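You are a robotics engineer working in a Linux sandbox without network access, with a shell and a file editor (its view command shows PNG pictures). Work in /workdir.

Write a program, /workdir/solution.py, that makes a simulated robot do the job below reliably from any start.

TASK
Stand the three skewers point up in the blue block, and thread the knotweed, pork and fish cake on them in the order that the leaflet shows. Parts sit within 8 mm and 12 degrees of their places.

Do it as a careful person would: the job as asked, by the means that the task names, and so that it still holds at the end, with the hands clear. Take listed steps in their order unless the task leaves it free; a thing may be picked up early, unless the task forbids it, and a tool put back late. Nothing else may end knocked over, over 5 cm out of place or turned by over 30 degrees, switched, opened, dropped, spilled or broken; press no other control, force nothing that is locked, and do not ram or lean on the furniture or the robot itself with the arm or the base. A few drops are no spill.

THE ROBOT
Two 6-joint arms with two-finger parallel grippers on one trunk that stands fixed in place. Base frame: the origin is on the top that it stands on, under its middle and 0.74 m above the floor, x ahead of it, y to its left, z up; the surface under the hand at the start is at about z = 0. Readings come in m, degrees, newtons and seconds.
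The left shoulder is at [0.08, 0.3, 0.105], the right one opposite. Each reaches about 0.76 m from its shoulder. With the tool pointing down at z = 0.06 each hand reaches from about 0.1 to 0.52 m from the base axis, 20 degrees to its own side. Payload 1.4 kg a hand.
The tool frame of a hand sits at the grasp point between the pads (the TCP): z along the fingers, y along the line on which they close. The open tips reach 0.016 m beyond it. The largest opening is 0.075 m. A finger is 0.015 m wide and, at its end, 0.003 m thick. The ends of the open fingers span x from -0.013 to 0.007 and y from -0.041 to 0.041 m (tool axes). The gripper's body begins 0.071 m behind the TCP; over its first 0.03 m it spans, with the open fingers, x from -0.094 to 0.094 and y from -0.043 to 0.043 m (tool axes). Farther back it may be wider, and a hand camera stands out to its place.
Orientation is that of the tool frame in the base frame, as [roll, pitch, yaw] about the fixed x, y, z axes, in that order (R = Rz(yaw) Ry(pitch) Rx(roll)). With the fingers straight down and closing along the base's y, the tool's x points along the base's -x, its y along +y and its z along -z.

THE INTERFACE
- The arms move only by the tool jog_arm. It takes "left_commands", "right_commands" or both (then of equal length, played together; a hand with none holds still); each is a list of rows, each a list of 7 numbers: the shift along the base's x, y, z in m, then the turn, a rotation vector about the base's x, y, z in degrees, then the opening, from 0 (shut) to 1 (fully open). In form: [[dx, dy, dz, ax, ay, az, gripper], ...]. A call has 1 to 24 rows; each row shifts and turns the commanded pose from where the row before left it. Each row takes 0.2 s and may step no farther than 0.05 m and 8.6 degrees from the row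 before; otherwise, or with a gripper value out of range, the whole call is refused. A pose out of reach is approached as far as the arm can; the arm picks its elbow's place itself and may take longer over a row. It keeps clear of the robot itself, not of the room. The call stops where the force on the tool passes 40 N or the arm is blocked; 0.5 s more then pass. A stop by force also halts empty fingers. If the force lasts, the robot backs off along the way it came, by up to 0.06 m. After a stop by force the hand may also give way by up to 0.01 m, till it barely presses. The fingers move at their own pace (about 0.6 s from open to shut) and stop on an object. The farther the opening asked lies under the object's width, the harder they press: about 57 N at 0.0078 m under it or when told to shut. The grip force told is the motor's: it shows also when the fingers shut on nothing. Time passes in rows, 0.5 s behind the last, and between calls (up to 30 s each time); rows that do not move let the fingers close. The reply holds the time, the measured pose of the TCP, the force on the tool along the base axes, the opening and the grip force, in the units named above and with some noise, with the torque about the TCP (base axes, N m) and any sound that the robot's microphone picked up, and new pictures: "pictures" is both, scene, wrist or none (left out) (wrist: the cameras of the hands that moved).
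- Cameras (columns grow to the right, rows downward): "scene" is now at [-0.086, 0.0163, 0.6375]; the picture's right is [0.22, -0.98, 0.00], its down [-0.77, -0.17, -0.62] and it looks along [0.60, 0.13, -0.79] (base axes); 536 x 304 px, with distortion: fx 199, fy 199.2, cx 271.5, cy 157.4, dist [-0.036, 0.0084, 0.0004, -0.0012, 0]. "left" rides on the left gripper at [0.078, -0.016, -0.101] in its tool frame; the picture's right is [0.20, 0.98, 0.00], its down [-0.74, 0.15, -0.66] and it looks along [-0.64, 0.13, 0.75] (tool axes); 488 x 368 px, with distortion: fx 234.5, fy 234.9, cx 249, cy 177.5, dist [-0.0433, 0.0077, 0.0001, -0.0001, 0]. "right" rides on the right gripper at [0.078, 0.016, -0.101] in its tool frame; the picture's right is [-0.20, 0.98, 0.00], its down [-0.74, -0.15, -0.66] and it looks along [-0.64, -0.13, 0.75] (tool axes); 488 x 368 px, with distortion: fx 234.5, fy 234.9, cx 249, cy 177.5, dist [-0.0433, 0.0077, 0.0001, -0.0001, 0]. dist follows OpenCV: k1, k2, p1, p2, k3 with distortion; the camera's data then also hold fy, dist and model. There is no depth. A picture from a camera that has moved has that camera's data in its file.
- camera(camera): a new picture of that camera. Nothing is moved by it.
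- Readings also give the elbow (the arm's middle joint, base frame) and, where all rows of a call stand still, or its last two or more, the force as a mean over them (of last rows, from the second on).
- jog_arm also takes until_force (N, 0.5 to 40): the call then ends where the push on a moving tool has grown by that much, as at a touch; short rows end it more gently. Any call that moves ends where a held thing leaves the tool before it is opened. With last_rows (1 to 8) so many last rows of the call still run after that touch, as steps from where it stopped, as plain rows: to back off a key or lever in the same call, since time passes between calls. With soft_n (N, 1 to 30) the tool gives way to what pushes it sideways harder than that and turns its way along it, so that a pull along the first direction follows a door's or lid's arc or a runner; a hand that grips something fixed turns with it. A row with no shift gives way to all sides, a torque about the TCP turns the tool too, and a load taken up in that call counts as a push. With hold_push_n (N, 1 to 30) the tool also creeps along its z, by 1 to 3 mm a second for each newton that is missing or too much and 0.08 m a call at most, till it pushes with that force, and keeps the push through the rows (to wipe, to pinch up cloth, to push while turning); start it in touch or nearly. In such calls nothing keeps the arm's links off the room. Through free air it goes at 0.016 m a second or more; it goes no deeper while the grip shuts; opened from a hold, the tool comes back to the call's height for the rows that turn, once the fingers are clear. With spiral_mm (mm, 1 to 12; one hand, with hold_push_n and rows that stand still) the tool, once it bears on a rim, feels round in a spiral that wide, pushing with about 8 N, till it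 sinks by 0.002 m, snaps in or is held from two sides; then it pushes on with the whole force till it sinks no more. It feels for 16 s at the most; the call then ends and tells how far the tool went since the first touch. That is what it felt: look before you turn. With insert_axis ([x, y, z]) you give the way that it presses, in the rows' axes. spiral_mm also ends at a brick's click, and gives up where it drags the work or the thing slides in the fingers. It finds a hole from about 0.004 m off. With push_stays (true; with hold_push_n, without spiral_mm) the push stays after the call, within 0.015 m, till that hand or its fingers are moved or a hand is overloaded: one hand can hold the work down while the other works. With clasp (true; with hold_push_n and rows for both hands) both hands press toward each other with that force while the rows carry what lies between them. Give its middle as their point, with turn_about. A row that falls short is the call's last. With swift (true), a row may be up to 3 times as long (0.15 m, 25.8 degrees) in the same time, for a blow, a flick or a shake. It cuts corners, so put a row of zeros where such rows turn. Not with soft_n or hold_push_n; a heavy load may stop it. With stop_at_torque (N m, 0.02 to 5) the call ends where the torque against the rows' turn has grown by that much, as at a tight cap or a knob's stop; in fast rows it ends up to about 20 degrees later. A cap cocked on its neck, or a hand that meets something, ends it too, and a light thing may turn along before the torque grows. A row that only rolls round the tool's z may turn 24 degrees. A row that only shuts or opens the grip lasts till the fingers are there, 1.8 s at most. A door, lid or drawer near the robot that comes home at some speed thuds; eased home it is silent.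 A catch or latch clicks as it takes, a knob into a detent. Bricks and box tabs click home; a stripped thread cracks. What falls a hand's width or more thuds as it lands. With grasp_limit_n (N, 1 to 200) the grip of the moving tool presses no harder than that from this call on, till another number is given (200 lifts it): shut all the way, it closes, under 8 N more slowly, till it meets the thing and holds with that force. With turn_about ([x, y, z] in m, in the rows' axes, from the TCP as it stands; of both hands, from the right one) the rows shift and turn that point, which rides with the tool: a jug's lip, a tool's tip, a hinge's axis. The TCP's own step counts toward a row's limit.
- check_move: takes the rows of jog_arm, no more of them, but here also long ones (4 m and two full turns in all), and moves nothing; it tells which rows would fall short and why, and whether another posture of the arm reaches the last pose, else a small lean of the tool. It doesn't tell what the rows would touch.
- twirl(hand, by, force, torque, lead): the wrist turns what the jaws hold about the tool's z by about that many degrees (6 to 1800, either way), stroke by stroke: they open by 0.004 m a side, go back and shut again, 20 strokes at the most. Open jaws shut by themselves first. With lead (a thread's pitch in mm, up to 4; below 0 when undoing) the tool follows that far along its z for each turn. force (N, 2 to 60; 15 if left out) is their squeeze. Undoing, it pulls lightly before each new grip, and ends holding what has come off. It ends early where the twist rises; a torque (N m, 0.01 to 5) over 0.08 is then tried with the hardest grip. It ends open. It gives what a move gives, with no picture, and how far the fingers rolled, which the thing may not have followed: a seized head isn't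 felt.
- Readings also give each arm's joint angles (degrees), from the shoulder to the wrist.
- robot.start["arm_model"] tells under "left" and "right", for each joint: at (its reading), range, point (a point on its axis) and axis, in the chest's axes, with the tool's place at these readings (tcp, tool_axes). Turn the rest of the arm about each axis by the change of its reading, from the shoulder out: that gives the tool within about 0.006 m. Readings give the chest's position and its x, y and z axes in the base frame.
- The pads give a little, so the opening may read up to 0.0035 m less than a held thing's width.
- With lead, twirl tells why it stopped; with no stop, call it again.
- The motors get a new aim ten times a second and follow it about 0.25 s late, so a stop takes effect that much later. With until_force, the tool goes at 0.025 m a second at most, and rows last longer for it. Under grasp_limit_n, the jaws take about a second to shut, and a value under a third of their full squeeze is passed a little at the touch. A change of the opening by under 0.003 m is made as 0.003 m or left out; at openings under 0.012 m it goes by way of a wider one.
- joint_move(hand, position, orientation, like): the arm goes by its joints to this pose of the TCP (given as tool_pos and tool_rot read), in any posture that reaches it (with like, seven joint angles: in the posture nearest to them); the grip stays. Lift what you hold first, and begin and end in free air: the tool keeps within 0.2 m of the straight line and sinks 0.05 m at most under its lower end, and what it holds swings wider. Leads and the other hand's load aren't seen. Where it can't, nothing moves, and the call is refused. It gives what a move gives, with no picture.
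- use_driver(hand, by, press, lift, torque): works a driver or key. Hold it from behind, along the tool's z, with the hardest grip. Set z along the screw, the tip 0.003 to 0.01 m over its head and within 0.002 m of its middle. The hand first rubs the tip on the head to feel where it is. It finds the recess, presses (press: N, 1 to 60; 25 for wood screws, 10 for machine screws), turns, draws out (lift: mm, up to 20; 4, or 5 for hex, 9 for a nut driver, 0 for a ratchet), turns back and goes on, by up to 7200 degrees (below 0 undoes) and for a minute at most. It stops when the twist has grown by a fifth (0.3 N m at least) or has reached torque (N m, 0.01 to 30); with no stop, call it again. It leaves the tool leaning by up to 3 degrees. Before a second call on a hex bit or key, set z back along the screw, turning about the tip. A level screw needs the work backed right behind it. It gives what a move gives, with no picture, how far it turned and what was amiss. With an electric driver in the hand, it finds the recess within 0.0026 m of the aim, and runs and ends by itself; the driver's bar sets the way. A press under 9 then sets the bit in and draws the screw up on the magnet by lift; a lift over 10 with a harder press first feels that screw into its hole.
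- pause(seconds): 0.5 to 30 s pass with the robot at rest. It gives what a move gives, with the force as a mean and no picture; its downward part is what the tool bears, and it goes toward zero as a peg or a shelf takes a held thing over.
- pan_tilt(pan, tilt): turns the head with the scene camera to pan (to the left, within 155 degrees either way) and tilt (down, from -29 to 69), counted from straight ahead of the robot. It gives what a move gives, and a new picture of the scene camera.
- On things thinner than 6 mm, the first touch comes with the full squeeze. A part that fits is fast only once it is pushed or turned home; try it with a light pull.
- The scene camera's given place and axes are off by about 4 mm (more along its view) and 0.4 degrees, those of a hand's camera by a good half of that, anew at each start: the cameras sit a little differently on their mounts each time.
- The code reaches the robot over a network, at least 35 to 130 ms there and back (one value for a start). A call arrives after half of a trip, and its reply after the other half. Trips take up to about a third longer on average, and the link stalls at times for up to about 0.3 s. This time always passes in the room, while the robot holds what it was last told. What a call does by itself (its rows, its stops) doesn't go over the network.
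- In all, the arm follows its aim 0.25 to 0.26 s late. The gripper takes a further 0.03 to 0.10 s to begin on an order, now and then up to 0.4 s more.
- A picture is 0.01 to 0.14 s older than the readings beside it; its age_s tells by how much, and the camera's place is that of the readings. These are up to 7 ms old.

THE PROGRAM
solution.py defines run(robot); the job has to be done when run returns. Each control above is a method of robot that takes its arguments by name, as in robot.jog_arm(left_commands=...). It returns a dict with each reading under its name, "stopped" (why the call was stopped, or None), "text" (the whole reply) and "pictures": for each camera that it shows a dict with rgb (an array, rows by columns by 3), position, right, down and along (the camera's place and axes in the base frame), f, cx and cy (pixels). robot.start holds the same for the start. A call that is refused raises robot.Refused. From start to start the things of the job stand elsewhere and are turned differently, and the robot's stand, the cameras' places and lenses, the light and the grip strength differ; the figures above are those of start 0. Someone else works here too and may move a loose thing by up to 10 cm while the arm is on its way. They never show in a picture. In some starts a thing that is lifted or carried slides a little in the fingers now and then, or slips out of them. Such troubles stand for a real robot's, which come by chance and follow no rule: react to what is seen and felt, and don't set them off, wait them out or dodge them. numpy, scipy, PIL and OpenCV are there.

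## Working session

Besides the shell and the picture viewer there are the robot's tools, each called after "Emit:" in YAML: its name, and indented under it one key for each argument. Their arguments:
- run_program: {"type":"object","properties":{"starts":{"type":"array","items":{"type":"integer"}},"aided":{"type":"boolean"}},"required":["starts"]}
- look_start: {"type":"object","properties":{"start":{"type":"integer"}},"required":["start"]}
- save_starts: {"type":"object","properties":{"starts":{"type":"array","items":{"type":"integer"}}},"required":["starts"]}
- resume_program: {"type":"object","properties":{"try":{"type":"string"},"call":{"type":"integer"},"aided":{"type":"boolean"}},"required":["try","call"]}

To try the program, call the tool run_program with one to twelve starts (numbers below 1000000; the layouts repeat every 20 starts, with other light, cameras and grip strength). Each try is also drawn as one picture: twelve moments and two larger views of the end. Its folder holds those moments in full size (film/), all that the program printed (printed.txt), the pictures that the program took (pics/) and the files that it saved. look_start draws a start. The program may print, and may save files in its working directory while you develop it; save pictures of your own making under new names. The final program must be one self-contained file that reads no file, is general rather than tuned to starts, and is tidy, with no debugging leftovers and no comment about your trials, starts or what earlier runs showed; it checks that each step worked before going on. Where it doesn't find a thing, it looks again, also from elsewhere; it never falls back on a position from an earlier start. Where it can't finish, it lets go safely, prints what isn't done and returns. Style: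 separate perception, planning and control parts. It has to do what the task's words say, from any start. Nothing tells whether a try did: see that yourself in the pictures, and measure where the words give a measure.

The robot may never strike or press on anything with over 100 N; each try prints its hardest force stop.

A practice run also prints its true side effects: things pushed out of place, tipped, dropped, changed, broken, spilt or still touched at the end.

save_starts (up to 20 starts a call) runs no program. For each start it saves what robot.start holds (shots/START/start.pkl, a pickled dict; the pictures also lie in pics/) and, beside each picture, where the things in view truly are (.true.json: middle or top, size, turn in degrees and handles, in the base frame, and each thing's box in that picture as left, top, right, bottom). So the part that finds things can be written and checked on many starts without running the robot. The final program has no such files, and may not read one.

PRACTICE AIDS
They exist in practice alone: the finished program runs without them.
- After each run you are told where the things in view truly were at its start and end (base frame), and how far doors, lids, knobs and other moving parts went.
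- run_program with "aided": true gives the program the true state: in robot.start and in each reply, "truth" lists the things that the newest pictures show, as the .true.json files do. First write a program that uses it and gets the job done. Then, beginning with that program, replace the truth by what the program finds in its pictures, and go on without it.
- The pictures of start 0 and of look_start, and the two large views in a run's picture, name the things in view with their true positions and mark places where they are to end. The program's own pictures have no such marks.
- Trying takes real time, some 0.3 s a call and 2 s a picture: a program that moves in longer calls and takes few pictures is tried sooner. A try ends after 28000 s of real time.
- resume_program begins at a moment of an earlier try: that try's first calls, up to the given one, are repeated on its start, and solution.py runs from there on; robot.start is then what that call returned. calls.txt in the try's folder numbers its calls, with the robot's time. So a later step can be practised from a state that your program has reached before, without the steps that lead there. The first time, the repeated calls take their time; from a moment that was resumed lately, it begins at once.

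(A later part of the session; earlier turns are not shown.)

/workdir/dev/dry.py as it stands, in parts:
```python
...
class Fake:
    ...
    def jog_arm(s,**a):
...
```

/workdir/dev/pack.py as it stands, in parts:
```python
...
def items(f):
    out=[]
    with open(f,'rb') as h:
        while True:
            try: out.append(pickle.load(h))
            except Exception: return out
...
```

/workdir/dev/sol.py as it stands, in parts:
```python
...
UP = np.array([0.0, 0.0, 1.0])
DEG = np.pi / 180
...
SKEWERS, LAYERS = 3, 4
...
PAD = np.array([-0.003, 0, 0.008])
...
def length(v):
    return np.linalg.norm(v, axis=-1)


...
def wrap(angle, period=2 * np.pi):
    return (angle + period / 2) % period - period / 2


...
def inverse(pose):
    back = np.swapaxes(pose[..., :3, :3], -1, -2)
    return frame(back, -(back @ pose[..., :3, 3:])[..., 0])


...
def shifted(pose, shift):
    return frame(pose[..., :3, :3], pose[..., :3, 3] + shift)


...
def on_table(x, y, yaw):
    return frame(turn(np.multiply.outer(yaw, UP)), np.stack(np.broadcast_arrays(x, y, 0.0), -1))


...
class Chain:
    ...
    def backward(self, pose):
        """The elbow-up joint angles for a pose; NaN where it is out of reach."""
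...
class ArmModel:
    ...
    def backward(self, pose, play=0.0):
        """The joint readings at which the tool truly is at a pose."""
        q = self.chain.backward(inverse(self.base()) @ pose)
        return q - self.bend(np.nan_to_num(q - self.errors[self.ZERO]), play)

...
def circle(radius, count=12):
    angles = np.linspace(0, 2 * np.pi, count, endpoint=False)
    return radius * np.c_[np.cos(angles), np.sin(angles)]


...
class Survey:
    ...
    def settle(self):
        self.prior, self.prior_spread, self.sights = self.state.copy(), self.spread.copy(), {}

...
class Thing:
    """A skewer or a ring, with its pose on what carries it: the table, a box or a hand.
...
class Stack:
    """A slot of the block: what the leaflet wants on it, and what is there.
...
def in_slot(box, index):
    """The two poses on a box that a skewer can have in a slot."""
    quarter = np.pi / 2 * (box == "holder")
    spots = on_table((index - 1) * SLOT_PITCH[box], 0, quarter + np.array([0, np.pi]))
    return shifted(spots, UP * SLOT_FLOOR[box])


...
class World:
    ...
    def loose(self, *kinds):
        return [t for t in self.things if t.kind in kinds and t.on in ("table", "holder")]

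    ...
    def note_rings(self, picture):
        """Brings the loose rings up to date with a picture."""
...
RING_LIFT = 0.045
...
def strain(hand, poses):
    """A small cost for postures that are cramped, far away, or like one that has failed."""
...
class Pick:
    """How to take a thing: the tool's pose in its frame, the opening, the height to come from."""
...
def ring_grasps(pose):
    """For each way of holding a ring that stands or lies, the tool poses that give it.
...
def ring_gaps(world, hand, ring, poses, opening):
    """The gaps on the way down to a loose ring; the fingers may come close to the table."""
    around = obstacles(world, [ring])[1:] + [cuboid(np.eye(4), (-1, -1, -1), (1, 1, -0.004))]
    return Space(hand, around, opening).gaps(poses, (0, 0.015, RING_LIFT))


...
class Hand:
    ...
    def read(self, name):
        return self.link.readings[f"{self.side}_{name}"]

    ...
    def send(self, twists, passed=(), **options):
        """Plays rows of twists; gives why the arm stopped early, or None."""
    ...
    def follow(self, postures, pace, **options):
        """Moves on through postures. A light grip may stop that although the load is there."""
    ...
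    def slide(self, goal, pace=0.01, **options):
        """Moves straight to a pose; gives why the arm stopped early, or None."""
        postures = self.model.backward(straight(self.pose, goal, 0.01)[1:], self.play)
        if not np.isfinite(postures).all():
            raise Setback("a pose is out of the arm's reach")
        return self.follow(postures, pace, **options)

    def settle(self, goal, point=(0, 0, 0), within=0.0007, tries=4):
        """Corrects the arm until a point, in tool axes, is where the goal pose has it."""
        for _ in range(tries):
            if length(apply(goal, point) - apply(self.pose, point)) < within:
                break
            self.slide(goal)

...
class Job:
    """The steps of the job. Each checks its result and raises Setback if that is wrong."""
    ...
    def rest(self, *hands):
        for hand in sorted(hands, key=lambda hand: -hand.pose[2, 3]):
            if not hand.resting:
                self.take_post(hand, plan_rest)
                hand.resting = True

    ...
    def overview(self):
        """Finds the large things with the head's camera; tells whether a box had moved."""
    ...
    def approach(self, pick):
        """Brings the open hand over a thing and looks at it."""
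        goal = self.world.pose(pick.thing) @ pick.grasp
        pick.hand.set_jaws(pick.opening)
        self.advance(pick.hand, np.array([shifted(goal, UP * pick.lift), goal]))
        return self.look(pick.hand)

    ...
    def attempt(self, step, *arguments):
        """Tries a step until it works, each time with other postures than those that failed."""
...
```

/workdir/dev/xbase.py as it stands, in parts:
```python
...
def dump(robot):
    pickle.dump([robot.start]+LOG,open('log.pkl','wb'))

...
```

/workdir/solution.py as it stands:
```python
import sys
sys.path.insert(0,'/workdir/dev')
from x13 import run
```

```bash
cd /workdir; cat > tmp/pl.py <<'E'
import numpy as np,cv2
def scat(x,y,xr,yr,title,c=None,w=620,h=330):
    im=np.full((h,w,3),255,np.uint8)
    X=lambda v:int(40+(v-xr[0])/(xr[1]-xr[0])*(w-50));Y=lambda v:int(h-22-(v-yr[0])/(yr[1]-yr[0])*(h-40))
    for v in np.linspace(*xr,7): cv2.line(im,(X(v),18),(X(v),h-22),(225,)*3);cv2.putText(im,'%g'%round(v,1),(X(v)-12,h-6),0,.4,(0,0,0))
    for v in np.linspace(*yr,6): cv2.line(im,(40,Y(v)),(w-10,Y(v)),(225,)*3);cv2.putText(im,'%g'%round(v,1),(2,Y(v)+4),0,.4,(0,0,0))
    for i,(a,b) in enumerate(zip(x,y)): cv2.circle(im,(X(a),Y(b)),1,(200,60,0) if c is None else tuple(int(v) for v in c[i]),-1)
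    cv2.putText(im,title,(45,13),0,.45,(0,0,0));return im
E
cat > tmp/an2.py <<'E'
import numpy as np,cv2,sys
sys.path.insert(0,'tmp');from pl import scat
D=np.load('tmp/grips.npy');run,st,i,lim,ask,first,op,F,yaw,tilt,x,y,z,h,py=D.T
r=np.random.default_rng(0);j=lambda v,a:v+r.uniform(-a,a,len(v))
m=(F>.35)&(lim<3)&(op>5)
a=scat(j(op[m],.1),F[m],(16,28),(0,10),'force vs opening')
b=scat(j(yaw[m]%90,.5),j(op[m],.1),(0,90),(20,28),'opening vs yaw mod 90')
c=scat(j(yaw[m]%90,.5),F[m],(0,90),(0,10),'force vs yaw mod 90')
k=m&(op<25)&(op>22)
d=scat(j(x[k],.5),F[k]/(27-op[k]),(-18,18),(0,2.5),'stiffness vs tool x')
e=scat(j(z[k],.5),F[k]/(27-op[k]),(-6,24),(0,2.5),'stiffness vs tool z')
f=scat(j(tilt[k],.5),F[k]/(27-op[k]),(0,30),(0,2.5),'stiffness vs ring tilt')
cv2.imwrite('tmp/m.png',np.vstack([np.hstack([a,b]),np.hstack([c,d]),np.hstack([e,f])]))
E
python3 tmp/an2.py
```

```text
(no output)
```

View /workdir/tmp/m.png

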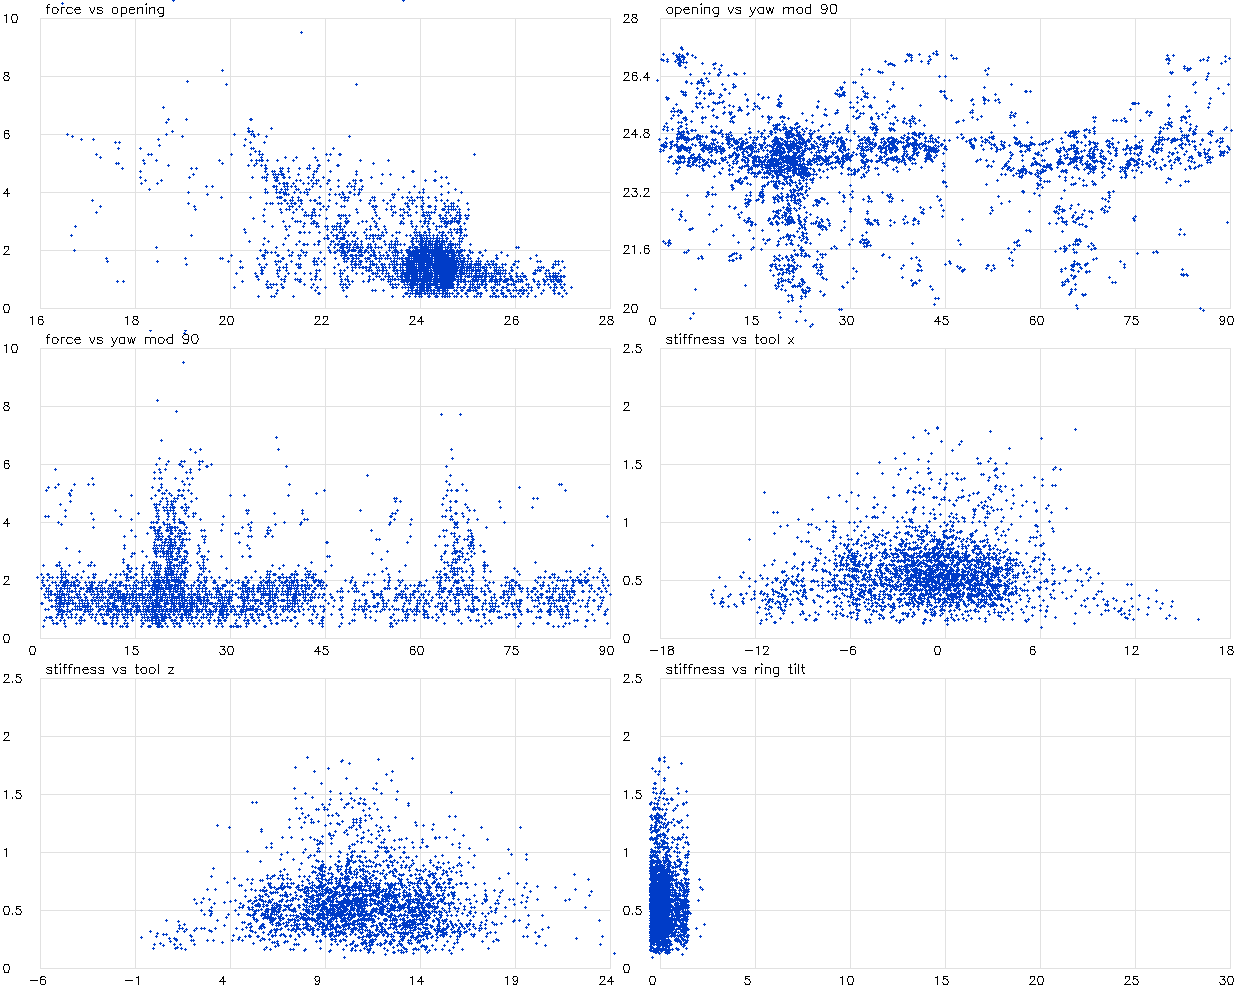

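```bash
cd /workdir; cat > tmp/an3.py <<'E'
import numpy as np
D=np.load('tmp/grips.npy');run,st,i,lim,ask,first,op,F,yaw,tilt,x,y,z,h,py=D.T
# series = consecutive rows of same run/start with same pork (py close)
brk=np.r_[0,np.flatnonzero((np.diff(run)!=0)|(np.diff(st)!=0)|(abs(np.diff(py))>15))+1,len(D)]
fmt=lambda k:'%s%.1f/%.1f a%.0f x%.0f z%.0f h%.0f'%('C' if first[k] else '>',op[k],F[k],(yaw[k]+22.5)%45-22.5,x[k],z[k],h[k])
for a,b in zip(brk,brk[1:]):
    if b-a<2 or np.median(lim[a:b])>3 or np.median(ask[a:b])<20: continue
    x0,z0=np.median(x[a:a+4]),np.median(z[a:a+4])
    bad=[k for k in range(a,b) if F[k]<.3 and op[k]<24.45 and abs(x[k]-x0)<6 and h[k]<14 and first[k]]
    if len(bad)>=2:
        k=bad[0];print(int(run[a]),int(st[a]),lim[k],'ask %.1f'%ask[k],'n',int(first[a:k].sum()),' | '.join(fmt(q) for q in range(max(a,k-2),min(b,k+2))))
E
python3 tmp/an3.py
```

```text
21 13 1.0 ask 24.0 n 1 C24.2/1.0 a18 x1 z10 h12 | C24.4/0.2 a21 x2 z9 h12 | C23.7/0.9 a22 x2 z9 h12
22 13 2.0 ask 24.0 n 3 >24.6/3.4 a22 x1 z11 h27 | >24.4/2.7 a-22 x1 z12 h12 | C23.7/0.2 a22 x0 z12 h12 | C24.4/1.5 a-0 x1 z10 h12
22 14 2.0 ask 24.0 n 7 >23.9/1.5 a-6 x-7 z14 h26 | >23.9/2.3 a-6 x-7 z15 h14 | C24.1/0.2 a-19 x-5 z15 h12 | C24.8/1.9 a3 x-7 z13 h12
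22 14 1.5 ask 24.0 n 9 >23.9/0.0 a3 x0 z26 h12 | >23.9/0.1 a3 x-5 z16 h12 | C23.9/0.0 a3 x-5 z14 h12 | C23.9/0.0 a21 x-6 z12 h12
22 15 1.0 ask 24.0 n 16 >25.2/0.6 a-19 x1 z11 h12 | C24.4/1.0 a-21 x0 z10 h12 | C23.8/0.1 a9 x2 z12 h12 | C23.8/0.0 a9 x2 z12 h12
22 18 1.5 ask 24.0 n 20 >24.0/1.8 a7 x-1 z11 h12 | C24.3/1.7 a8 x-1 z11 h12 | C23.7/0.1 a18 x-2 z12 h12 | C23.7/0.2 a18 x-2 z12 h12
22 18 2.0 ask 24.0 n 19 >24.3/1.6 a-5 x-2 z14 h27 | >24.3/1.9 a-5 x-3 z15 h12 | C24.3/0.1 a-6 x-3 z14 h12 | C24.3/0.2 a15 x-3 z13 h12
22 3 1.5 ask 24.0 n 18 >24.1/1.8 a-10 x3 z15 h12 | C24.5/1.3 a-13 x2 z13 h12 | C23.8/0.1 a19 x-0 z15 h12 | C23.8/0.1 a19 x-0 z15 h12
22 3 1.0 ask 22.0 n 3 >21.8/0.0 a21 x17 z24 h12 | >21.8/0.0 a20 x5 z10 h12 | C20.7/0.0 a20 x5 z10 h12 | C20.7/0.9 a-5 x7 z11 h12
22 3 2.0 ask 24.0 n 20 >24.5/1.1 a4 x-3 z14 h12 | C24.8/1.1 a7 x-2 z14 h12 | C24.1/0.0 a21 x-1 z14 h12 | C24.5/2.2 a21 x-0 z15 h12
22 9 1.0 ask 22.0 n 19 >21.9/0.1 a20 x9 z30 h10 | >21.9/0.1 a20 x1 z18 h10 | C20.7/0.0 a20 x0 z17 h10 | C20.9/0.7 a-7 x1 z19 h10
28 22 1.0 ask 24.0 n 8 C23.4/5.1 a-0 x-4 z11 h12 | >23.9/0.1 a0 x2 z23 h12 | C23.9/0.0 a1 x-4 z12 h12 | >23.9/0.1 a1 x3 z23 h12
28 9 1.0 ask 22.0 n 6 >20.5/5.4 a-22 x1 z19 h24 | >20.5/5.0 a-21 x1 z18 h13 | C21.9/0.0 a-22 x1 z18 h12 | >21.9/0.1 a-22 x6 z28 h12
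```

```bash
cd /workdir; cat > dev/x14.py <<'E'
"""jaws in free air"""
import numpy as np
def run(robot):
    F=open('notes.txt','w')
    def note(*a): print(*a,file=F,flush=True)
    def go(w,n=1,dz=0,**k):
        return robot.jog_arm(right_commands=[[0,0,dz,0,0,0,w/75]]*n,**k)
    op=lambda r:'%.1f'%(r['right_opening']*1000)
    r=robot.check_move(right_commands=[[0,0,0,0,0,0,1]]);note('keys',list(r)[:30])
    poll=(lambda:robot.check_move(right_commands=[[0,0,0,0,0,0,1]])) if 'right_opening' in r else (lambda:robot.jog_arm(left_commands=[[0,0,0,0,0,0,1]]))
    for s,lim in enumerate((1,1,2,4)):
        t0=go(75,2,grasp_limit_n=200)['time_s']
        r=go(24,1,.002*(-1)**s,grasp_limit_n=lim);out=[]
        for i in range(45):
            out.append('%.2f:%s'%(r['time_s']-t0,op(r)))
            if r['right_opening']<.0245 and len(out)>6 and out[-1][-4:]==out[-4][-4:]: break
            r=poll()
        note('RAMP',lim,*out)
    for start,n in ((39,1),(37.5,1),(31,1),(39,2),(39,6),(37.5,6)):
        out=[]
        for i in range(10):
            t0=go(start,1,grasp_limit_n=200)['time_s'];r=go(24,n,grasp_limit_n=1);q=go(24,3,.001*(-1)**i);out.append('%s(%.1f)>%s'%(op(r),r['time_s']-t0,op(q)))
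        note('END',start,n,*out)
    for lim in (200,1):
        out=[]
        for d in (.3,.6,.9,1.2,1.5,1.8,2.2,2.6,3.0):
            go(39,1,grasp_limit_n=200);a=go(30,1);b=go(30-d,1,grasp_limit_n=lim);c=go(30-d,3,.001);go(30-d,1,-.003);out.append('%.1f:%s>%s>%s'%(d,op(a),op(b),op(c)))
        note('SMALL',lim,*out)
E
printf "import sys\nsys.path.insert(0,'/workdir/dev')\nfrom x14 import run\n" > solution.py
```

```text
(no output)
```

Emit:
run_program:
  starts: [3,22]
  aided: true

```text
start 3: the program ran to its end; ended at 356 s after 304 calls; force stops 0; side effects: none; picture: runs/029_start3/film.png
truly, at the start (base frame, m): blue skewer block middle [0.261, 0.009, 0.02], turned -14.0 degrees; bamboo skewer middle [0.236, 0.212, 0.081], turned -93.0 degrees; bamboo skewer middle [0.286, 0.209, 0.081], turned -93.0 degrees; bamboo skewer middle [0.336, 0.207, 0.081], turned -93.0 degrees; pork roll middle [0.228, -0.148, 0.012], turned -90.0 degrees; pork roll middle [0.228, -0.2, 0.012], turned -90.0 degrees; knotweed ring middle [0.228, 0.365, 0.013], turned -90.0 degrees; knotweed ring middle [0.228, 0.313, 0.013], turned -90.0 degrees; fish cake ring middle [0.292, -0.148, 0.012], turned -90.0 degrees; knotweed ring middle [0.292, 0.417, 0.013], turned -90.0 degrees; pork roll middle [0.228, -0.252, 0.012], turned -90.0 degrees; fish cake ring middle [0.292, -0.2, 0.012], turned -90.0 degrees; knotweed ring middle [0.292, 0.365, 0.013], turned -90.0 degrees; fish cake ring middle [0.267, -0.251, 0.012], turned 89.0 degrees; knotweed ring middle [0.314, 0.313, 0.01], turned 83.0 degrees; skewer holder middle [0.289, 0.209, 0.013], turned -93.0 degrees
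truly, at the end (base frame, m): blue skewer block middle [0.261, 0.009, 0.02], turned -14.0 degrees; bamboo skewer middle [0.236, 0.212, 0.081], turned -93.0 degrees; bamboo skewer middle [0.286, 0.209, 0.081], turned -93.0 degrees; bamboo skewer middle [0.336, 0.207, 0.081], turned -93.0 degrees; pork roll middle [0.228, -0.148, 0.012], turned -90.0 degrees; pork roll middle [0.228, -0.2, 0.012], turned -90.0 degrees; knotweed ring middle [0.228, 0.365, 0.013], turned -90.0 degrees; knotweed ring middle [0.228, 0.313, 0.013], turned -90.0 degrees; fish cake ring middle [0.292, -0.148, 0.012], turned -90.0 degrees; knotweed ring middle [0.292, 0.417, 0.013], turned -90.0 degrees; pork roll middle [0.228, -0.252, 0.012], turned -90.0 degrees; fish cake ring middle [0.292, -0.2, 0.012], turned -90.0 degrees; knotweed ring middle [0.292, 0.365, 0.013], turned -90.0 degrees; fish cake ring middle [0.267, -0.251, 0.012], turned 89.0 degrees; knotweed ring middle [0.314, 0.313, 0.01], turned 83.0 degrees; skewer holder middle [0.289, 0.209, 0.013], turned -93.0 degrees

start 22: the program ran to its end; ended at 350 s after 304 calls; force stops 0; side effects: none; picture: runs/029_start22/film.png
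truly, at the start (base frame, m): blue skewer block middle [0.291, -0.023, 0.02], turned -43.0 degrees; bamboo skewer middle [0.25, 0.149, 0.081], turned -99.0 degrees; bamboo skewer middle [0.299, 0.141, 0.081], turned -99.0 degrees; bamboo skewer middle [0.348, 0.133, 0.081], turned -99.0 degrees; pork roll middle [0.276, -0.199, 0.012], turned -85.0 degrees; knotweed ring middle [0.25, 0.37, 0.013], turned -69.0 degrees; pork roll middle [0.28, -0.251, 0.012], turned -85.0 degrees; knotweed ring middle [0.269, 0.321, 0.013], turned -69.0 degrees; knotweed ring middle [0.294, 0.288, 0.01], turned 28.0 degrees; fish cake ring middle [0.34, -0.194, 0.012], turned -85.0 degrees; knotweed ring middle [0.31, 0.393, 0.013], turned -69.0 degrees; pork roll middle [0.285, -0.303, 0.012], turned -85.0 degrees; fish cake ring middle [0.344, -0.245, 0.012], turned -85.0 degrees; knotweed ring middle [0.329, 0.345, 0.013], turned -69.0 degrees; fish cake ring middle [0.346, -0.309, 0.012], turned 90.0 degrees; knotweed ring middle [0.363, 0.296, 0.01], turned 81.0 degrees
truly, at the end (base frame, m): blue skewer block middle [0.291, -0.023, 0.02], turned -43.0 degrees; bamboo skewer middle [0.25, 0.149, 0.081], turned -99.0 degrees; bamboo skewer middle [0.299, 0.141, 0.081], turned -99.0 degrees; bamboo skewer middle [0.348, 0.133, 0.081], turned -99.0 degrees; pork roll middle [0.276, -0.199, 0.012], turned -85.0 degrees; knotweed ring middle [0.25, 0.37, 0.013], turned -69.0 degrees; pork roll middle [0.28, -0.251, 0.012], turned -85.0 degrees; knotweed ring middle [0.269, 0.321, 0.013], turned -69.0 degrees; knotweed ring middle [0.294, 0.288, 0.01], turned 28.0 degrees; fish cake ring middle [0.34, -0.194, 0.012], turned -85.0 degrees; knotweed ring middle [0.31, 0.393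, 0.013], turned -69.0 degrees; pork roll middle [0.285, -0.303, 0.012], turned -85.0 degrees; fish cake ring middle [0.344, -0.245, 0.012], turned -85.0 degrees; knotweed ring middle [0.329, 0.345, 0.013], turned -69.0 degrees; fish cake ring middle [0.346, -0.309, 0.012], turned 90.0 degrees; knotweed ring middle [0.363, 0.296, 0.01], turned 81.0 degrees
```

```bash
cd /workdir; cat runs/029_*/notes.txt | cut -c1-600
```

```text
keys ['stopped', 'text', 'every row is in reach', 'truth', 'pictures']
RAMP 1 1.20:56.9 2.00:48.1 2.80:35.9 3.50:23.9 4.20:23.9 5.00:23.9 5.70:23.9
RAMP 1 1.70:52.8 2.40:40.8 3.10:28.9 3.90:22.9 4.70:22.9 5.40:22.9 6.20:22.9
RAMP 2 1.40:55.9 2.40:40.8 3.20:28.9 3.90:22.9 4.70:22.9 5.40:22.9 6.20:22.9
RAMP 4 0.80:64.7 1.80:49.7 2.60:37.7 3.30:26.0 4.10:22.6 4.80:22.6 5.60:22.6 6.30:22.6
END 39 1 22.6(1.5)>22.6 23.7(1.6)>23.7 22.6(1.5)>22.6 22.6(1.6)>22.6 22.6(1.5)>22.6 22.6(1.6)>22.6 23.7(1.3)>23.7 23.4(1.3)>23.4 23.4(1.4)>23.4 23.4(1.5)>23.4
END 37.5 1 24.4(1.4)>24.4 22.6(1.3)>22.6 22.6(1.4)>22.6 24.4(1.3)>24.4 22.6(1.6)>22.6 24.4(1.4)>24.4 22.6(1.3)>22.6 24.4(1.4)>24.4 24.4(1.3)>24.4 24.4(1.4)>24.4
END 31 1 24.4(0.9)>24.4 23.4(1.0)>23.4 24.4(1.0)>24.4 24.4(0.7)>24.4 23.4(1.0)>23.4 23.4(0.7)>23.4 23.4(1.0)>23.4 24.4(0.7)>24.4 24.4(1.0)>24.4 22.4(0.9)>22.4
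END 39 2 24.2(1.8)>24.2 23.4(1.7)>23.4 23.4(1.8)>23.4 23.4(1.7)>23.4 24.2(1.6)>24.2 23.4(1.8)>23.4 23.4(1.7)>23.4 24.2(1.5)>24.2 24.2(1.6)>24.2 23.4(1.7)>23.4
END 39 6 24.2(2.4)>24.2 24.2(2.5)>24.2 23.1(2.6)>23.1 23.9(2.5)>23.9 23.9(2.4)>23.9 22.9(2.5)>22.9 23.9(2.6)>23.9 23.9(2.5)>23.9 22.9(2.5)>22.9 22.9(2.6)>22.9
END 37.5 6 23.9(2.3)>23.9 22.1(2.6)>22.1 23.9(2.3)>23.9 22.1(2.4)>25.2 22.1(3.1)>22.1 24.2(2.4)>24.2 24.2(2.4)>24.2 22.1(2.3)>22.1 22.1(3.1)>22.1 24.2(2.3)>24.2
SMALL 200 0.3:30.2>30.2>30.2 0.6:30.2>30.2>30.2 0.9:30.2>30.2>30.2 1.2:30.2>30.2>30.2 1.5:30.2>30.2>30.2 1.8:30.2>27.3>27.3 2.2:30.2>27.3>27.3 2.6:30.2>27.3>27.3 3.0:30.2>27.3>27.3
SMALL 1 0.3:30.2>30.2>30.2 0.6:30.2>29.1>29.1 0.9:30.2>27.3>27.3 1.2:30.2>29.1>29.1 1.5:30.2>29.1>29.1 1.8:30.2>27.3>27.3 2.2:30.2>26.3>26.3 2.6:30.2>26.3>26.3 3.0:30.2>26.3>26.3
keys ['stopped', 'text', 'every row is in reach', 'truth', 'pictures']
RAMP 1 0.90:62.9 1.80:49.0 2.60:39.1 3.40:24.1 4.30:24.1 5.10:24.1 5.80:24.1
RAMP 1 1.40:57.1 2.10:44.9 2.90:36.0 3.70:24.1 4.40:24.1 5.20:24.1 5.90:24.1
RAMP 2 0.80:64.9 1.60:52.7 2.40:40.8 3.30:28.9 4.00:22.8 4.80:22.8 5.50:22.8 6.30:22.8
RAMP 4 1.40:54.1 2.30:42.2 3.10:30.3 3.80:24.1 4.60:24.1 5.30:24.1 6.10:24.1
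END 39 1 23.1(1.5)>23.1 23.1(1.6)>23.1 23.1(1.8)>23.1 24.1(1.3)>24.1 23.1(1.5)>23.1 23.1(1.5)>23.1 23.1(1.6)>23.1 23.1(1.6)>23.1 23.1(1.6)>23.1 23.1(1.6)>23.1
END 37.5 1 22.1(1.4)>21.8 21.8(1.4)>21.8 21.8(1.3)>21.8 22.8(1.6)>22.8 21.8(1.4)>21.8 22.8(1.3)>22.8 21.8(1.4)>21.8 22.8(1.4)>22.8 22.8(1.4)>22.8 21.8(1.3)>21.8
END 31 1 23.8(0.9)>23.8 23.8(1.0)>23.8 23.8(1.2)>23.8 21.8(1.0)>21.8 23.8(0.9)>23.8 23.8(1.0)>23.8 23.8(0.8)>23.8 23.8(1.0)>23.8 23.8(1.0)>23.8 23.8(1.0)>23.8
END 39 2 23.8(1.5)>23.8 23.8(1.5)>23.8 22.8(1.8)>22.8 23.8(1.9)>23.8 22.8(1.8)>22.8 22.8(1.8)>22.8 24.1(1.6)>24.1 23.1(1.8)>23.1 24.1(1.7)>24.1 23.1(1.7)>23.1
END 39 6 24.1(2.4)>24.1 23.1(2.6)>23.1 23.1(2.6)>23.1 24.1(2.3)>24.1 24.1(2.5)>24.1 23.1(2.6)>23.1 23.1(2.6)>23.1 23.1(2.6)>23.1 23.1(2.5)>23.1 23.1(2.5)>23.1
END 37.5 6 24.1(2.4)>24.1 24.1(2.4)>24.1 22.1(2.9)>22.1 24.1(2.3)>24.1 25.2(2.8)>22.1 21.8(2.4)>21.8 24.8(2.3)>24.8 24.8(2.4)>24.8 24.8(2.4)>24.8 22.8(2.4)>22.8
SMALL 200 0.3:29.6>29.6>29.6 0.6:29.6>29.6>29.6 0.9:29.6>29.6>29.6 1.2:29.6>29.6>29.6 1.5:29.6>29.6>29.6 1.8:29.6>29.6>29.6 2.2:29.6>26.9>26.9 2.6:29.6>26.9>26.9 3.0:29.6>26.9>26.9
SMALL 1 0.3:29.6>29.6>29.6 0.6:29.6>29.6>29.6 0.9:29.6>29.6>29.6 1.2:29.6>28.6>28.6 1.5:29.6>28.6>28.6 1.8:29.6>28.6>28.6 2.2:29.6>25.8>25.5 2.6:29.6>26.5>26.5 3.0:29.6>25.5>25.5
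```

```bash
cd /workdir
cat > dev/x14.py <<'E'
"""jaws in free air: small steps"""
import numpy as np
def run(robot):
    F=open('notes.txt','w')
    def note(*a): print(*a,file=F,flush=True)
    def go(w,n=1,dz=0,**k):
        return robot.jog_arm(right_commands=[[0,0,dz,0,0,0,w/75]]*n,**k)['right_opening']*1000
    for name,d,n,lim in (('a',.7,1,1),('b',1.0,1,1),('c',1.3,1,1),('d',1.0,1,None),('e',1.0,3,1),('f',1.0,1,5),('g',1.0,1,12)):
        out=[]
        for i in range(5):
            go(40,1,grasp_limit_n=200);w=go(33,1);s=[]
            for j in range(6):
                k={'grasp_limit_n':lim or 1} if lim or not j else {}
                v=go(w-d,n,**k);s.append('%.1f'%(w-v));w=v
            out.append(','.join(s))
        note(name,d,n,lim,*out)
E
```

```text
(no output)
```

Emit:
run_program:
  starts: [3,22]
  aided: true

```text
start 3: the program ran to its end; ended at 282 s after 280 calls; force stops 0; side effects: none; picture: runs/030_start3/film.png
truly, at the start (base frame, m): blue skewer block middle [0.261, 0.009, 0.02], turned -14.0 degrees; bamboo skewer middle [0.236, 0.212, 0.081], turned -93.0 degrees; bamboo skewer middle [0.286, 0.209, 0.081], turned -93.0 degrees; bamboo skewer middle [0.336, 0.207, 0.081], turned -93.0 degrees; pork roll middle [0.228, -0.148, 0.012], turned -90.0 degrees; pork roll middle [0.228, -0.2, 0.012], turned -90.0 degrees; knotweed ring middle [0.228, 0.365, 0.013], turned -90.0 degrees; knotweed ring middle [0.228, 0.313, 0.013], turned -90.0 degrees; fish cake ring middle [0.292, -0.148, 0.012], turned -90.0 degrees; knotweed ring middle [0.292, 0.417, 0.013], turned -90.0 degrees; pork roll middle [0.228, -0.252, 0.012], turned -90.0 degrees; fish cake ring middle [0.292, -0.2, 0.012], turned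 -90.0 degrees; knotweed ring middle [0.292, 0.365, 0.013], turned -90.0 degrees; fish cake ring middle [0.267, -0.251, 0.012], turned 89.0 degrees; knotweed ring middle [0.314, 0.313, 0.01], turned 83.0 degrees; skewer holder middle [0.289, 0.209, 0.013], turned -93.0 degrees
truly, at the end (base frame, m): blue skewer block middle [0.261, 0.009, 0.02], turned -14.0 degrees; bamboo skewer middle [0.236, 0.212, 0.081], turned -93.0 degrees; bamboo skewer middle [0.286, 0.209, 0.081], turned -93.0 degrees; bamboo skewer middle [0.336, 0.207, 0.081], turned -93.0 degrees; pork roll middle [0.228, -0.148, 0.012], turned -90.0 degrees; pork roll middle [0.228, -0.2, 0.012], turned -90.0 degrees; knotweed ring middle [0.228, 0.365, 0.013], turned -90.0 degrees; knotweed ring middle [0.228, 0.313, 0.013], turned -90.0 degrees; fish cake ring middle [0.292, -0.148, 0.012], turned -90.0 degrees; knotweed ring middle [0.292, 0.417, 0.013], turned -90.0 degrees; pork roll middle [0.228, -0.252, 0.012], turned -90.0 degrees; fish cake ring middle [0.292, -0.2, 0.012], turned -90.0 degrees; knotweed ring middle [0.292, 0.365, 0.013], turned -90.0 degrees; fish cake ring middle [0.267, -0.251, 0.012], turned 89.0 degrees; knotweed ring middle [0.314, 0.313, 0.01], turned 83.0 degrees; skewer holder middle [0.289, 0.209, 0.013], turned -93.0 degrees

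start 22: the program ran to its end; ended at 276 s after 280 calls; force stops 0; side effects: none; picture: runs/030_start22/film.png
truly, at the start (base frame, m): blue skewer block middle [0.291, -0.023, 0.02], turned -43.0 degrees; bamboo skewer middle [0.25, 0.149, 0.081], turned -99.0 degrees; bamboo skewer middle [0.299, 0.141, 0.081], turned -99.0 degrees; bamboo skewer middle [0.348, 0.133, 0.081], turned -99.0 degrees; pork roll middle [0.276, -0.199, 0.012], turned -85.0 degrees; knotweed ring middle [0.25, 0.37, 0.013], turned -69.0 degrees; pork roll middle [0.28, -0.251, 0.012], turned -85.0 degrees; knotweed ring middle [0.269, 0.321, 0.013], turned -69.0 degrees; knotweed ring middle [0.294, 0.288, 0.01], turned 28.0 degrees; fish cake ring middle [0.34, -0.194, 0.012], turned -85.0 degrees; knotweed ring middle [0.31, 0.393, 0.013], turned -69.0 degrees; pork roll middle [0.285, -0.303, 0.012], turned -85.0 degrees; fish cake ring middle [0.344, -0.245, 0.012], turned -85.0 degrees; knotweed ring middle [0.329, 0.345, 0.013], turned -69.0 degrees; fish cake ring middle [0.346, -0.309, 0.012], turned 90.0 degrees; knotweed ring middle [0.363, 0.296, 0.01], turned 81.0 degrees
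truly, at the end (base frame, m): blue skewer block middle [0.291, -0.023, 0.02], turned -43.0 degrees; bamboo skewer middle [0.25, 0.149, 0.081], turned -99.0 degrees; bamboo skewer middle [0.299, 0.141, 0.081], turned -99.0 degrees; bamboo skewer middle [0.348, 0.133, 0.081], turned -99.0 degrees; pork roll middle [0.276, -0.199, 0.012], turned -85.0 degrees; knotweed ring middle [0.25, 0.37, 0.013], turned -69.0 degrees; pork roll middle [0.28, -0.251, 0.012], turned -85.0 degrees; knotweed ring middle [0.269, 0.321, 0.013], turned -69.0 degrees; knotweed ring middle [0.294, 0.288, 0.01], turned 28.0 degrees; fish cake ring middle [0.34, -0.194, 0.012], turned -85.0 degrees; knotweed ring middle [0.31, 0.393, 0.013], turned -69.0 degrees; pork roll middle [0.285, -0.303, 0.012], turned -85.0 degrees; fish cake ring middle [0.344, -0.245, 0.012], turned -85.0 degrees; knotweed ring middle [0.329, 0.345, 0.013], turned -69.0 degrees; fish cake ring middle [0.346, -0.309, 0.012], turned 90.0 degrees; knotweed ring middle [0.363, 0.296, 0.01], turned 81.0 degrees
```

```bash
cd /workdir; cat runs/030_*/notes.txt | cut -c1-300
```

```text
a 0.7 1 1 0.0,0.0,0.0,0.0,0.0,0.0 0.0,0.0,0.0,0.0,0.0,0.0 0.0,0.0,0.0,0.0,0.0,0.0 0.0,0.0,0.0,0.0,0.0,0.0 0.0,0.0,0.0,0.0,0.0,0.0
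b 1.0 1 1 1.0,1.1,1.0,2.9,3.1,1.0 1.0,1.1,1.0,0.8,1.0,1.1 1.0,1.1,1.0,0.8,3.1,0.8 1.0,0.8,1.0,1.1,1.0,1.1 1.0,0.8,1.0,1.1,1.0,1.1
c 1.3 1 1 1.0,0.8,1.0,2.9,1.0,3.2 3.1,2.9,3.1,2.9,3.1,3.1 1.0,3.9,2.9,1.0,1.1,1.0 2.8,1.1,1.0,1.1,1.0,3.9 2.8,1.1,1.0,1.1,2.8,1.1
d 1.0 1 None 2.8,1.6,0.8,1.0,1.1,3.1 1.1,1.0,1.1,1.0,0.8,1.0 1.1,1.0,2.9,3.1,2.9,3.1 3.2,2.8,1.1,2.8,1.1,2.8 3.1,0.8,1.0,1.1,1.0,1.0
e 1.0 3 1 1.0,1.1,1.0,0.8,1.0,1.1 1.0,1.1,1.0,0.8,1.0,1.1 1.0,1.1,1.0,0.8,1.0,1.1 1.0,1.1,1.0,2.9,1.0,2.6 1.1,1.0,0.8,3.1,3.1,0.8
f 1.0 1 5 0.0,0.0,0.0,0.0,0.0,0.0 0.0,0.0,0.0,0.0,0.0,0.0 0.0,0.0,0.0,0.0,0.0,0.0 0.0,0.0,0.0,0.0,0.0,0.0 0.0,0.0,0.0,0.0,0.0,0.0
g 1.0 1 12 0.0,0.0,0.0,0.0,0.0,0.0 0.0,0.0,0.0,0.0,0.0,0.0 0.0,0.0,0.0,0.0,0.0,0.0 0.0,0.0,0.0,0.0,0.0,0.0 0.0,0.0,0.0,0.0,0.0,0.0
a 0.7 1 1 0.0,0.0,0.0,0.0,0.0,0.0 0.0,0.0,0.0,0.0,0.0,0.0 0.0,0.0,0.0,0.0,0.0,0.0 0.0,0.0,0.0,0.0,0.0,0.0 0.0,0.0,0.0,0.0,0.0,0.0
b 1.0 1 1 1.0,1.1,1.0,1.0,1.0,2.7 1.0,1.1,1.0,3.0,2.8,1.0 1.0,1.1,3.0,1.0,1.1,0.6 1.0,1.1,3.0,1.0,1.1,2.7 1.0,1.1,1.0,3.0,1.1,0.6
c 1.3 1 1 1.0,1.1,1.0,1.0,1.0,1.0 1.0,3.1,1.0,1.0,3.8,0.0 1.0,1.1,0.6,1.1,3.0,3.1 1.0,1.0,3.1,1.0,1.0,3.7 1.0,1.0,1.0,1.0,1.1,1.0
d 1.0 1 None 1.0,3.0,3.1,3.1,0.6,1.1 3.0,1.0,1.1,1.0,3.0,2.8 1.0,1.0,1.0,1.0,1.1,1.0 1.0,3.0,3.1,0.0,3.1,1.0 3.0,3.1,0.0,3.1,3.0,0.0
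e 1.0 3 1 1.0,1.1,1.0,1.0,1.0,1.0 1.0,1.1,3.0,2.7,1.1,1.0 1.0,1.1,1.0,1.0,0.3,1.1 1.0,1.0,1.0,1.0,0.0,3.1 1.0,1.0,1.0,1.0,1.1,1.3
f 1.0 1 5 0.0,0.0,0.0,0.0,0.0,0.0 0.0,0.0,0.0,0.0,0.0,0.0 0.0,0.0,0.0,0.0,0.0,0.0 0.0,0.0,0.0,0.0,0.0,0.0 0.0,0.0,0.0,0.0,0.0,0.0
g 1.0 1 12 0.0,0.0,0.0,0.0,0.0,0.0 0.0,0.0,0.0,0.0,0.0,0.0 0.0,0.0,0.0,0.0,0.0,0.0 0.0,0.0,0.0,0.0,0.0,0.0 0.0,0.0,0.0,0.0,0.0,0.0
```

```bash
cd /workdir; cat > tmp/an4.py <<'E'
import pickle,glob,numpy as np,sys,cv2
from scipy.spatial.transform import Rotation as R
sys.path.insert(0,'tmp');from pl import scat
W=lambda a:(a+22.5)%45-22.5
allr=[]
for f in sorted(glob.glob('runs/02[1278]_*/log.pkl')):
    s,L=pickle.load(open(f,'rb'));lim=200;ser={}
    def st(r):
        T=R.from_euler('xyz',r['right_tool_rot'],degrees=True).as_matrix();p=np.array(r['right_tool_pos'])
        c=[t for t in r.get('truth',[]) if t['name']=='pork roll']
        if not c: return None
        t=min(c,key=lambda t:np.linalg.norm(np.array(t['centre'])-p));loc=T.T@(np.array(t['centre'])-p)*1000
        return t['yaw']-np.degrees(np.arctan2(T[1,1],T[0,1])),loc,t['centre']
    prev=None;J=[(a,r) for n,a,r in L if n=='jog_arm' and 'right_commands' in a]
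    for i,(a,r) in enumerate(J):
        lim=a.get('grasp_limit_n',lim);ask=a['right_commands'][-1][6]*75
        if i and ask<27 and J[i-1][1]['right_opening']>.028 and lim<3 and ask>20 and i+1<len(J):
            p,q=st(J[i-1][1]),st(r)
            if p and q and np.linalg.norm(q[1])<45:
                nx=J[i+1][1]
                ser.setdefault(round(q[2][1]/.052),[]).append((ask,J[i-1][1]['right_opening']*1000,p[0],q[0],r['right_opening']*1000,r['right_grasp_force'],q[1][0],q[1][2],nx['right_opening']*1000,nx['right_grasp_force'],p[1][1]))
    for k,v in ser.items():
        v=np.array(v)
        allr.append((f[5:].split('/')[0],k,v))
pickle.dump(allr,open('tmp/closings.pkl','wb'))
for name,k,v in allr:
    ask,o0,a0,a1,op,F,x,z,op2,F2,y0=v.T
    zero=(F<.35)&(op<24.45)
    for i in range(len(v)-1):
        if zero[i] and (zero[i+1] or op[i+1]<22) and abs(x[i]-np.median(x[:3]))<7:
            print(name,k,'n',i,'ask %.0f'%ask[i],' | '.join('from %.1f a%.0f>%.0f %.1f/%.1f x%.0f z%.0f next %.1f/%.1f'%(o0[j],W(a0[j]),W(a1[j]),op[j],F[j],x[j],z[j],op2[j],F2[j]) for j in range(max(i-1,0),i+1)));break
V=np.vstack([v for _,_,v in allr]);ask,o0,a0,a1,op,F,x,z,op2,F2,y0=V.T
r=np.random.default_rng(0);j=lambda v,a:v+r.uniform(-a,a,len(v))
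m=(F>.35)&(ask<24.5)
a=scat(j(W(a0[m]),.5),j(W(a0[m])+W(a1[m]-a0[m]),.5),(-24,24),(-35,35),'angle after vs before')
b=scat(j(W(a0[m]),.5),F[m],(-24,24),(0,8),'force vs angle before')
cv2.imwrite('tmp/m.png',np.hstack([a,b]));print(len(V))
E
python3 tmp/an4.py
```

```text
022_start13 -4 n 13 ask 24 from 36.8 a-10>-10 24.6/0.1 x0 z14 next 36.8/0.1 | from 36.8 a-10>-11 23.7/0.1 x1 z14 next 36.8/0.1
022_start13 -5 n 2 ask 24 from 36.8 a-1>-0 24.6/0.0 x-6 z8 next 36.8/0.1 | from 36.8 a-12>-9 23.7/0.1 x-5 z11 next 36.8/0.1
022_start14 -4 n 2 ask 24 from 37.0 a-22>21 24.6/0.1 x5 z17 next 36.5/0.0 | from 36.5 a7>4 21.8/0.2 x-7 z8 next 36.7/0.1
022_start14 -5 n 9 ask 24 from 36.5 a3>3 23.9/0.5 x-5 z14 next 23.9/0.0 | from 37.0 a3>3 23.9/0.0 x-5 z14 next 37.0/0.0
022_start15 -4 n 16 ask 24 from 37.2 a-19>-21 24.4/1.0 x0 z10 next 36.4/0.0 | from 36.4 a1>9 23.8/0.1 x2 z12 next 36.8/0.2
022_start18 -4 n 20 ask 24 from 36.8 a7>8 24.3/1.7 x-1 z11 next 37.1/0.0 | from 37.1 a-20>18 23.7/0.1 x-2 z12 next 36.5/0.1
022_start18 -6 n 19 ask 24 from 37.1 a-4>-5 24.3/1.4 x-3 z14 next 24.3/1.9 | from 37.4 a-5>-6 24.3/0.1 x-3 z14 next 37.4/0.1
022_start3 -3 n 18 ask 24 from 37.1 a-10>-13 24.5/1.3 x2 z13 next 36.4/0.0 | from 36.4 a9>19 23.8/0.1 x-0 z15 next 37.1/0.1
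022_start3 -4 n 3 ask 22 from 37.4 a8>18 24.5/1.5 x8 z10 next 21.8/0.0 | from 36.7 a20>20 20.7/0.0 x5 z10 next 36.7/0.1
022_start9 -5 n 3 ask 24 from 37.0 a12>13 21.9/4.2 x-3 z20 next 22.4/3.1 | from 37.4 a14>17 24.3/0.1 x-4 z23 next 37.2/0.0
022_start9 -6 n 19 ask 22 from 37.2 a13>20 17.7/31.0 x1 z16 next 21.9/0.0 | from 36.9 a20>20 20.7/0.0 x0 z17 next 36.9/0.1
027_start12 -6 n 9 ask 24 from 38.6 a-0>2 22.7/4.2 x4 z7 next 22.7/4.5 | from 33.6 a-2>-1 23.5/0.3 x4 z7 next 23.5/0.0
027_start13 -4 n 18 ask 25 from 39.3 a-5>-7 23.7/0.5 x-3 z10 next 23.9/0.5 | from 38.9 a-16>-16 23.7/0.0 x-6 z11 next 23.7/0.1
027_start14 -5 n 31 ask 24 from 33.0 a12>15 23.9/0.9 x-2 z12 next 23.9/1.0 | from 34.0 a-17>-19 23.9/0.0 x-2 z10 next 23.9/0.0
027_start18 -4 n 8 ask 24 from 39.0 a13>18 24.3/0.8 x-2 z9 next 24.6/0.0 | from 39.4 a10>11 23.4/0.0 x-3 z8 next 23.4/0.0
027_start9 -4 n 1 ask 24 from 39.0 a-21>-22 24.1/0.9 x5 z14 next 24.1/0.6 | from 33.1 a9>10 24.1/0.1 x4 z13 next 24.1/0.1
028_start18 -4 n 0 ask 22 from 39.4 a8>9 21.4/0.1 x-21 z19 next 21.4/0.2
028_start22 -5 n 8 ask 24 from 30.7 a-1>-0 23.4/5.1 x-4 z11 next 23.9/0.1 | from 30.9 a1>1 23.9/0.0 x-4 z12 next 23.9/0.1
028_start46 -4 n 12 ask 24 from 31.4 a-7>0 22.6/1.2 x-4 z24 next 22.6/0.9 | from 31.4 a5>5 24.4/0.1 x-3 z25 next 24.4/0.1
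028_start9 -4 n 6 ask 22 from 39.1 a20>-22 21.5/9.5 x1 z17 next 20.5/5.4 | from 33.6 a19>-22 21.9/0.0 x1 z18 next 21.9/0.1
1392
```

View /workdir/tmp/m.png

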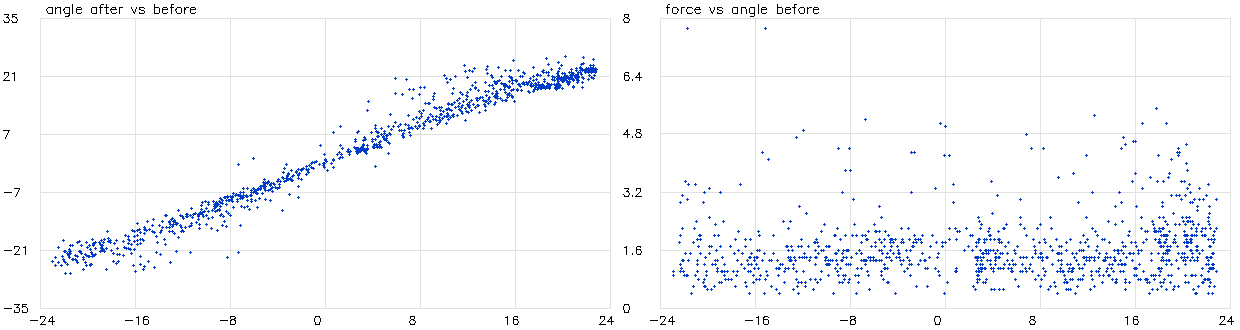

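```bash
cd /workdir; cat > dev/x15.py <<'E'
"""pork: ladders until it is held, with a short carry, repeated until it dents"""
import wrap,sol,pickle,os
from sol import *
import wrap
from wrap import note
VARIANTS=['P','S','L']
CYCLES=45
def carry_out(self):
    world,hands=self.world,self.hands.values()
    rnd=np.random.default_rng(int(self.link.readings['left_tool_pos'][2]*1e4)+int(self.link.readings['right_tool_pos'][0]*1e5))
    index=int(rnd.integers(len(VARIANTS)))
    self.overview()
    world.things=[Thing("skewer","holder",in_slot("holder",i)[0]) for i in range(SKEWERS)]
    self.attempt(self.take_stock)
    hand=self.hands['right'];self.attempt(self.calibrate,self.hands['left'],2);self.attempt(self.calibrate,hand,5)
    world.stacks=[Stack(['pork']*4) for _ in range(3)]
    self.attempt(self.scan_trays)
    self.rest(self.hands['left'])
    op=lambda:hand.opening*1000;force=lambda:hand.read('grasp_force')
    def go(w,lim=200):
        hand.jaws=w/1000;st=hand.send(np.zeros((1,6)),grasp_limit_n=lim)
        return '%.1f/%.1f%s'%(op(),force(),'!'*bool(st))
    def truth(p):
        return np.array(min((t['centre'] for t in self.link.readings['truth'] if t['name']=='pork roll'),key=lambda c:length(np.array(c)-p)))
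    def close(v):
        log=[]
        if v=='P':
            for w in (26.0,25.2,24.4,23.6):
                if log: go(w+6.5)
                go(w+3.1);log.append(go(w))
                if force()>.55: return log,True
        if v=='S':
            go(29.2)
            for _ in range(9):
                r=go(op()-.95,1)
                if op()<27.3: log.append(r)
                if force()>.55 and op()<27.3: log.append('f'+go(op()));return log,True
                if op()<23.7: break
        if v=='L':
            for w in (26.2,25.4,24.6,24.0):
                go(w+6);log.append(go(w-.4,1))
                if force()>.55: return log,True
                if op()<23.7: break
        return log,False
    for k,ring in enumerate(sorted(world.loose('pork'),key=lambda r:-r.local[1,3])):
        v=VARIANTS[(index+k)%len(VARIANTS)];out=[];zero=0
        try:
            poses=dict(ring_grasps(ring.local))[int(rnd.choice([20,30]))];g=ring_gaps(world,hand,ring,poses,.039)
            best=np.argsort(-(np.minimum(g,.006)-strain(hand,poses)))[0]
            pick=Pick(0,hand,ring,inverse(ring.local)@poses[best],.039,RING_LIFT);pl=ring.local
            world.note_rings(self.approach(pick));goal0=shifted(poses[best],(ring.local-pl)[:3,3])
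            c=ring.local[:3,3];t0=truth(c)
            hand.slide(shifted(goal0,.03*UP));hand.slide(goal0,.008);hand.settle(goal0,PAD,.001,2)
            spin=lambda a:on_table(c[0],c[1],a*DEG)@on_table(-c[0],-c[1],0)@goal0
            for cyc in range(CYCLES):
                goal=shifted(spin(rnd.uniform(-14,14)),(truth(c)-t0)*[1,1,0])
                hand.slide(goal,.012)
                log,held=close(v);r=','.join(log)
                zero=0 if held else zero+1
                if held:
                    end=spin(rnd.uniform(-14,14));side=np.r_[rnd.uniform(-.02,.02,2),.04]
                    hand.follow(hand.model.backward(np.array([shifted(goal,.012*UP),shifted(goal,side),shifted(end,.014*UP)])),.015)
                    z=truth(c)[2];r+='>%.1f/%.1f'%(op(),force())+('LOST' if z<.018 else '')
                    if z<.018:
                        go(39);hand.slide(shifted(end,.035*UP));t=truth(c)
                        if length(t-t0)>.012 or t[2]>.0125: out.append(r+'GONE');break
                        hand.slide(shifted(end,(t-t0)*[1,1,0]+.028*UP));hand.slide(shifted(end,(t-t0)*[1,1,0]),.008)
                    else: hand.slide(shifted(end,-.001*UP),.007)
                out.append(r if held else r+'NONE')
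                go(35)
                if zero>1: break
            go(39);hand.slide(shifted(hand.pose,.045*UP))
        except Setback as e: note('G SET',e)
        note('G',k,'(%s)'%v,len(out),*out)
Job.carry_out=carry_out
run=wrap.run
E
printf "import sys\nsys.path.insert(0,'/workdir/dev')\nfrom x15 import run\n" > solution.py; python3 -m py_compile dev/x15.py
```

```text
(no output)
```

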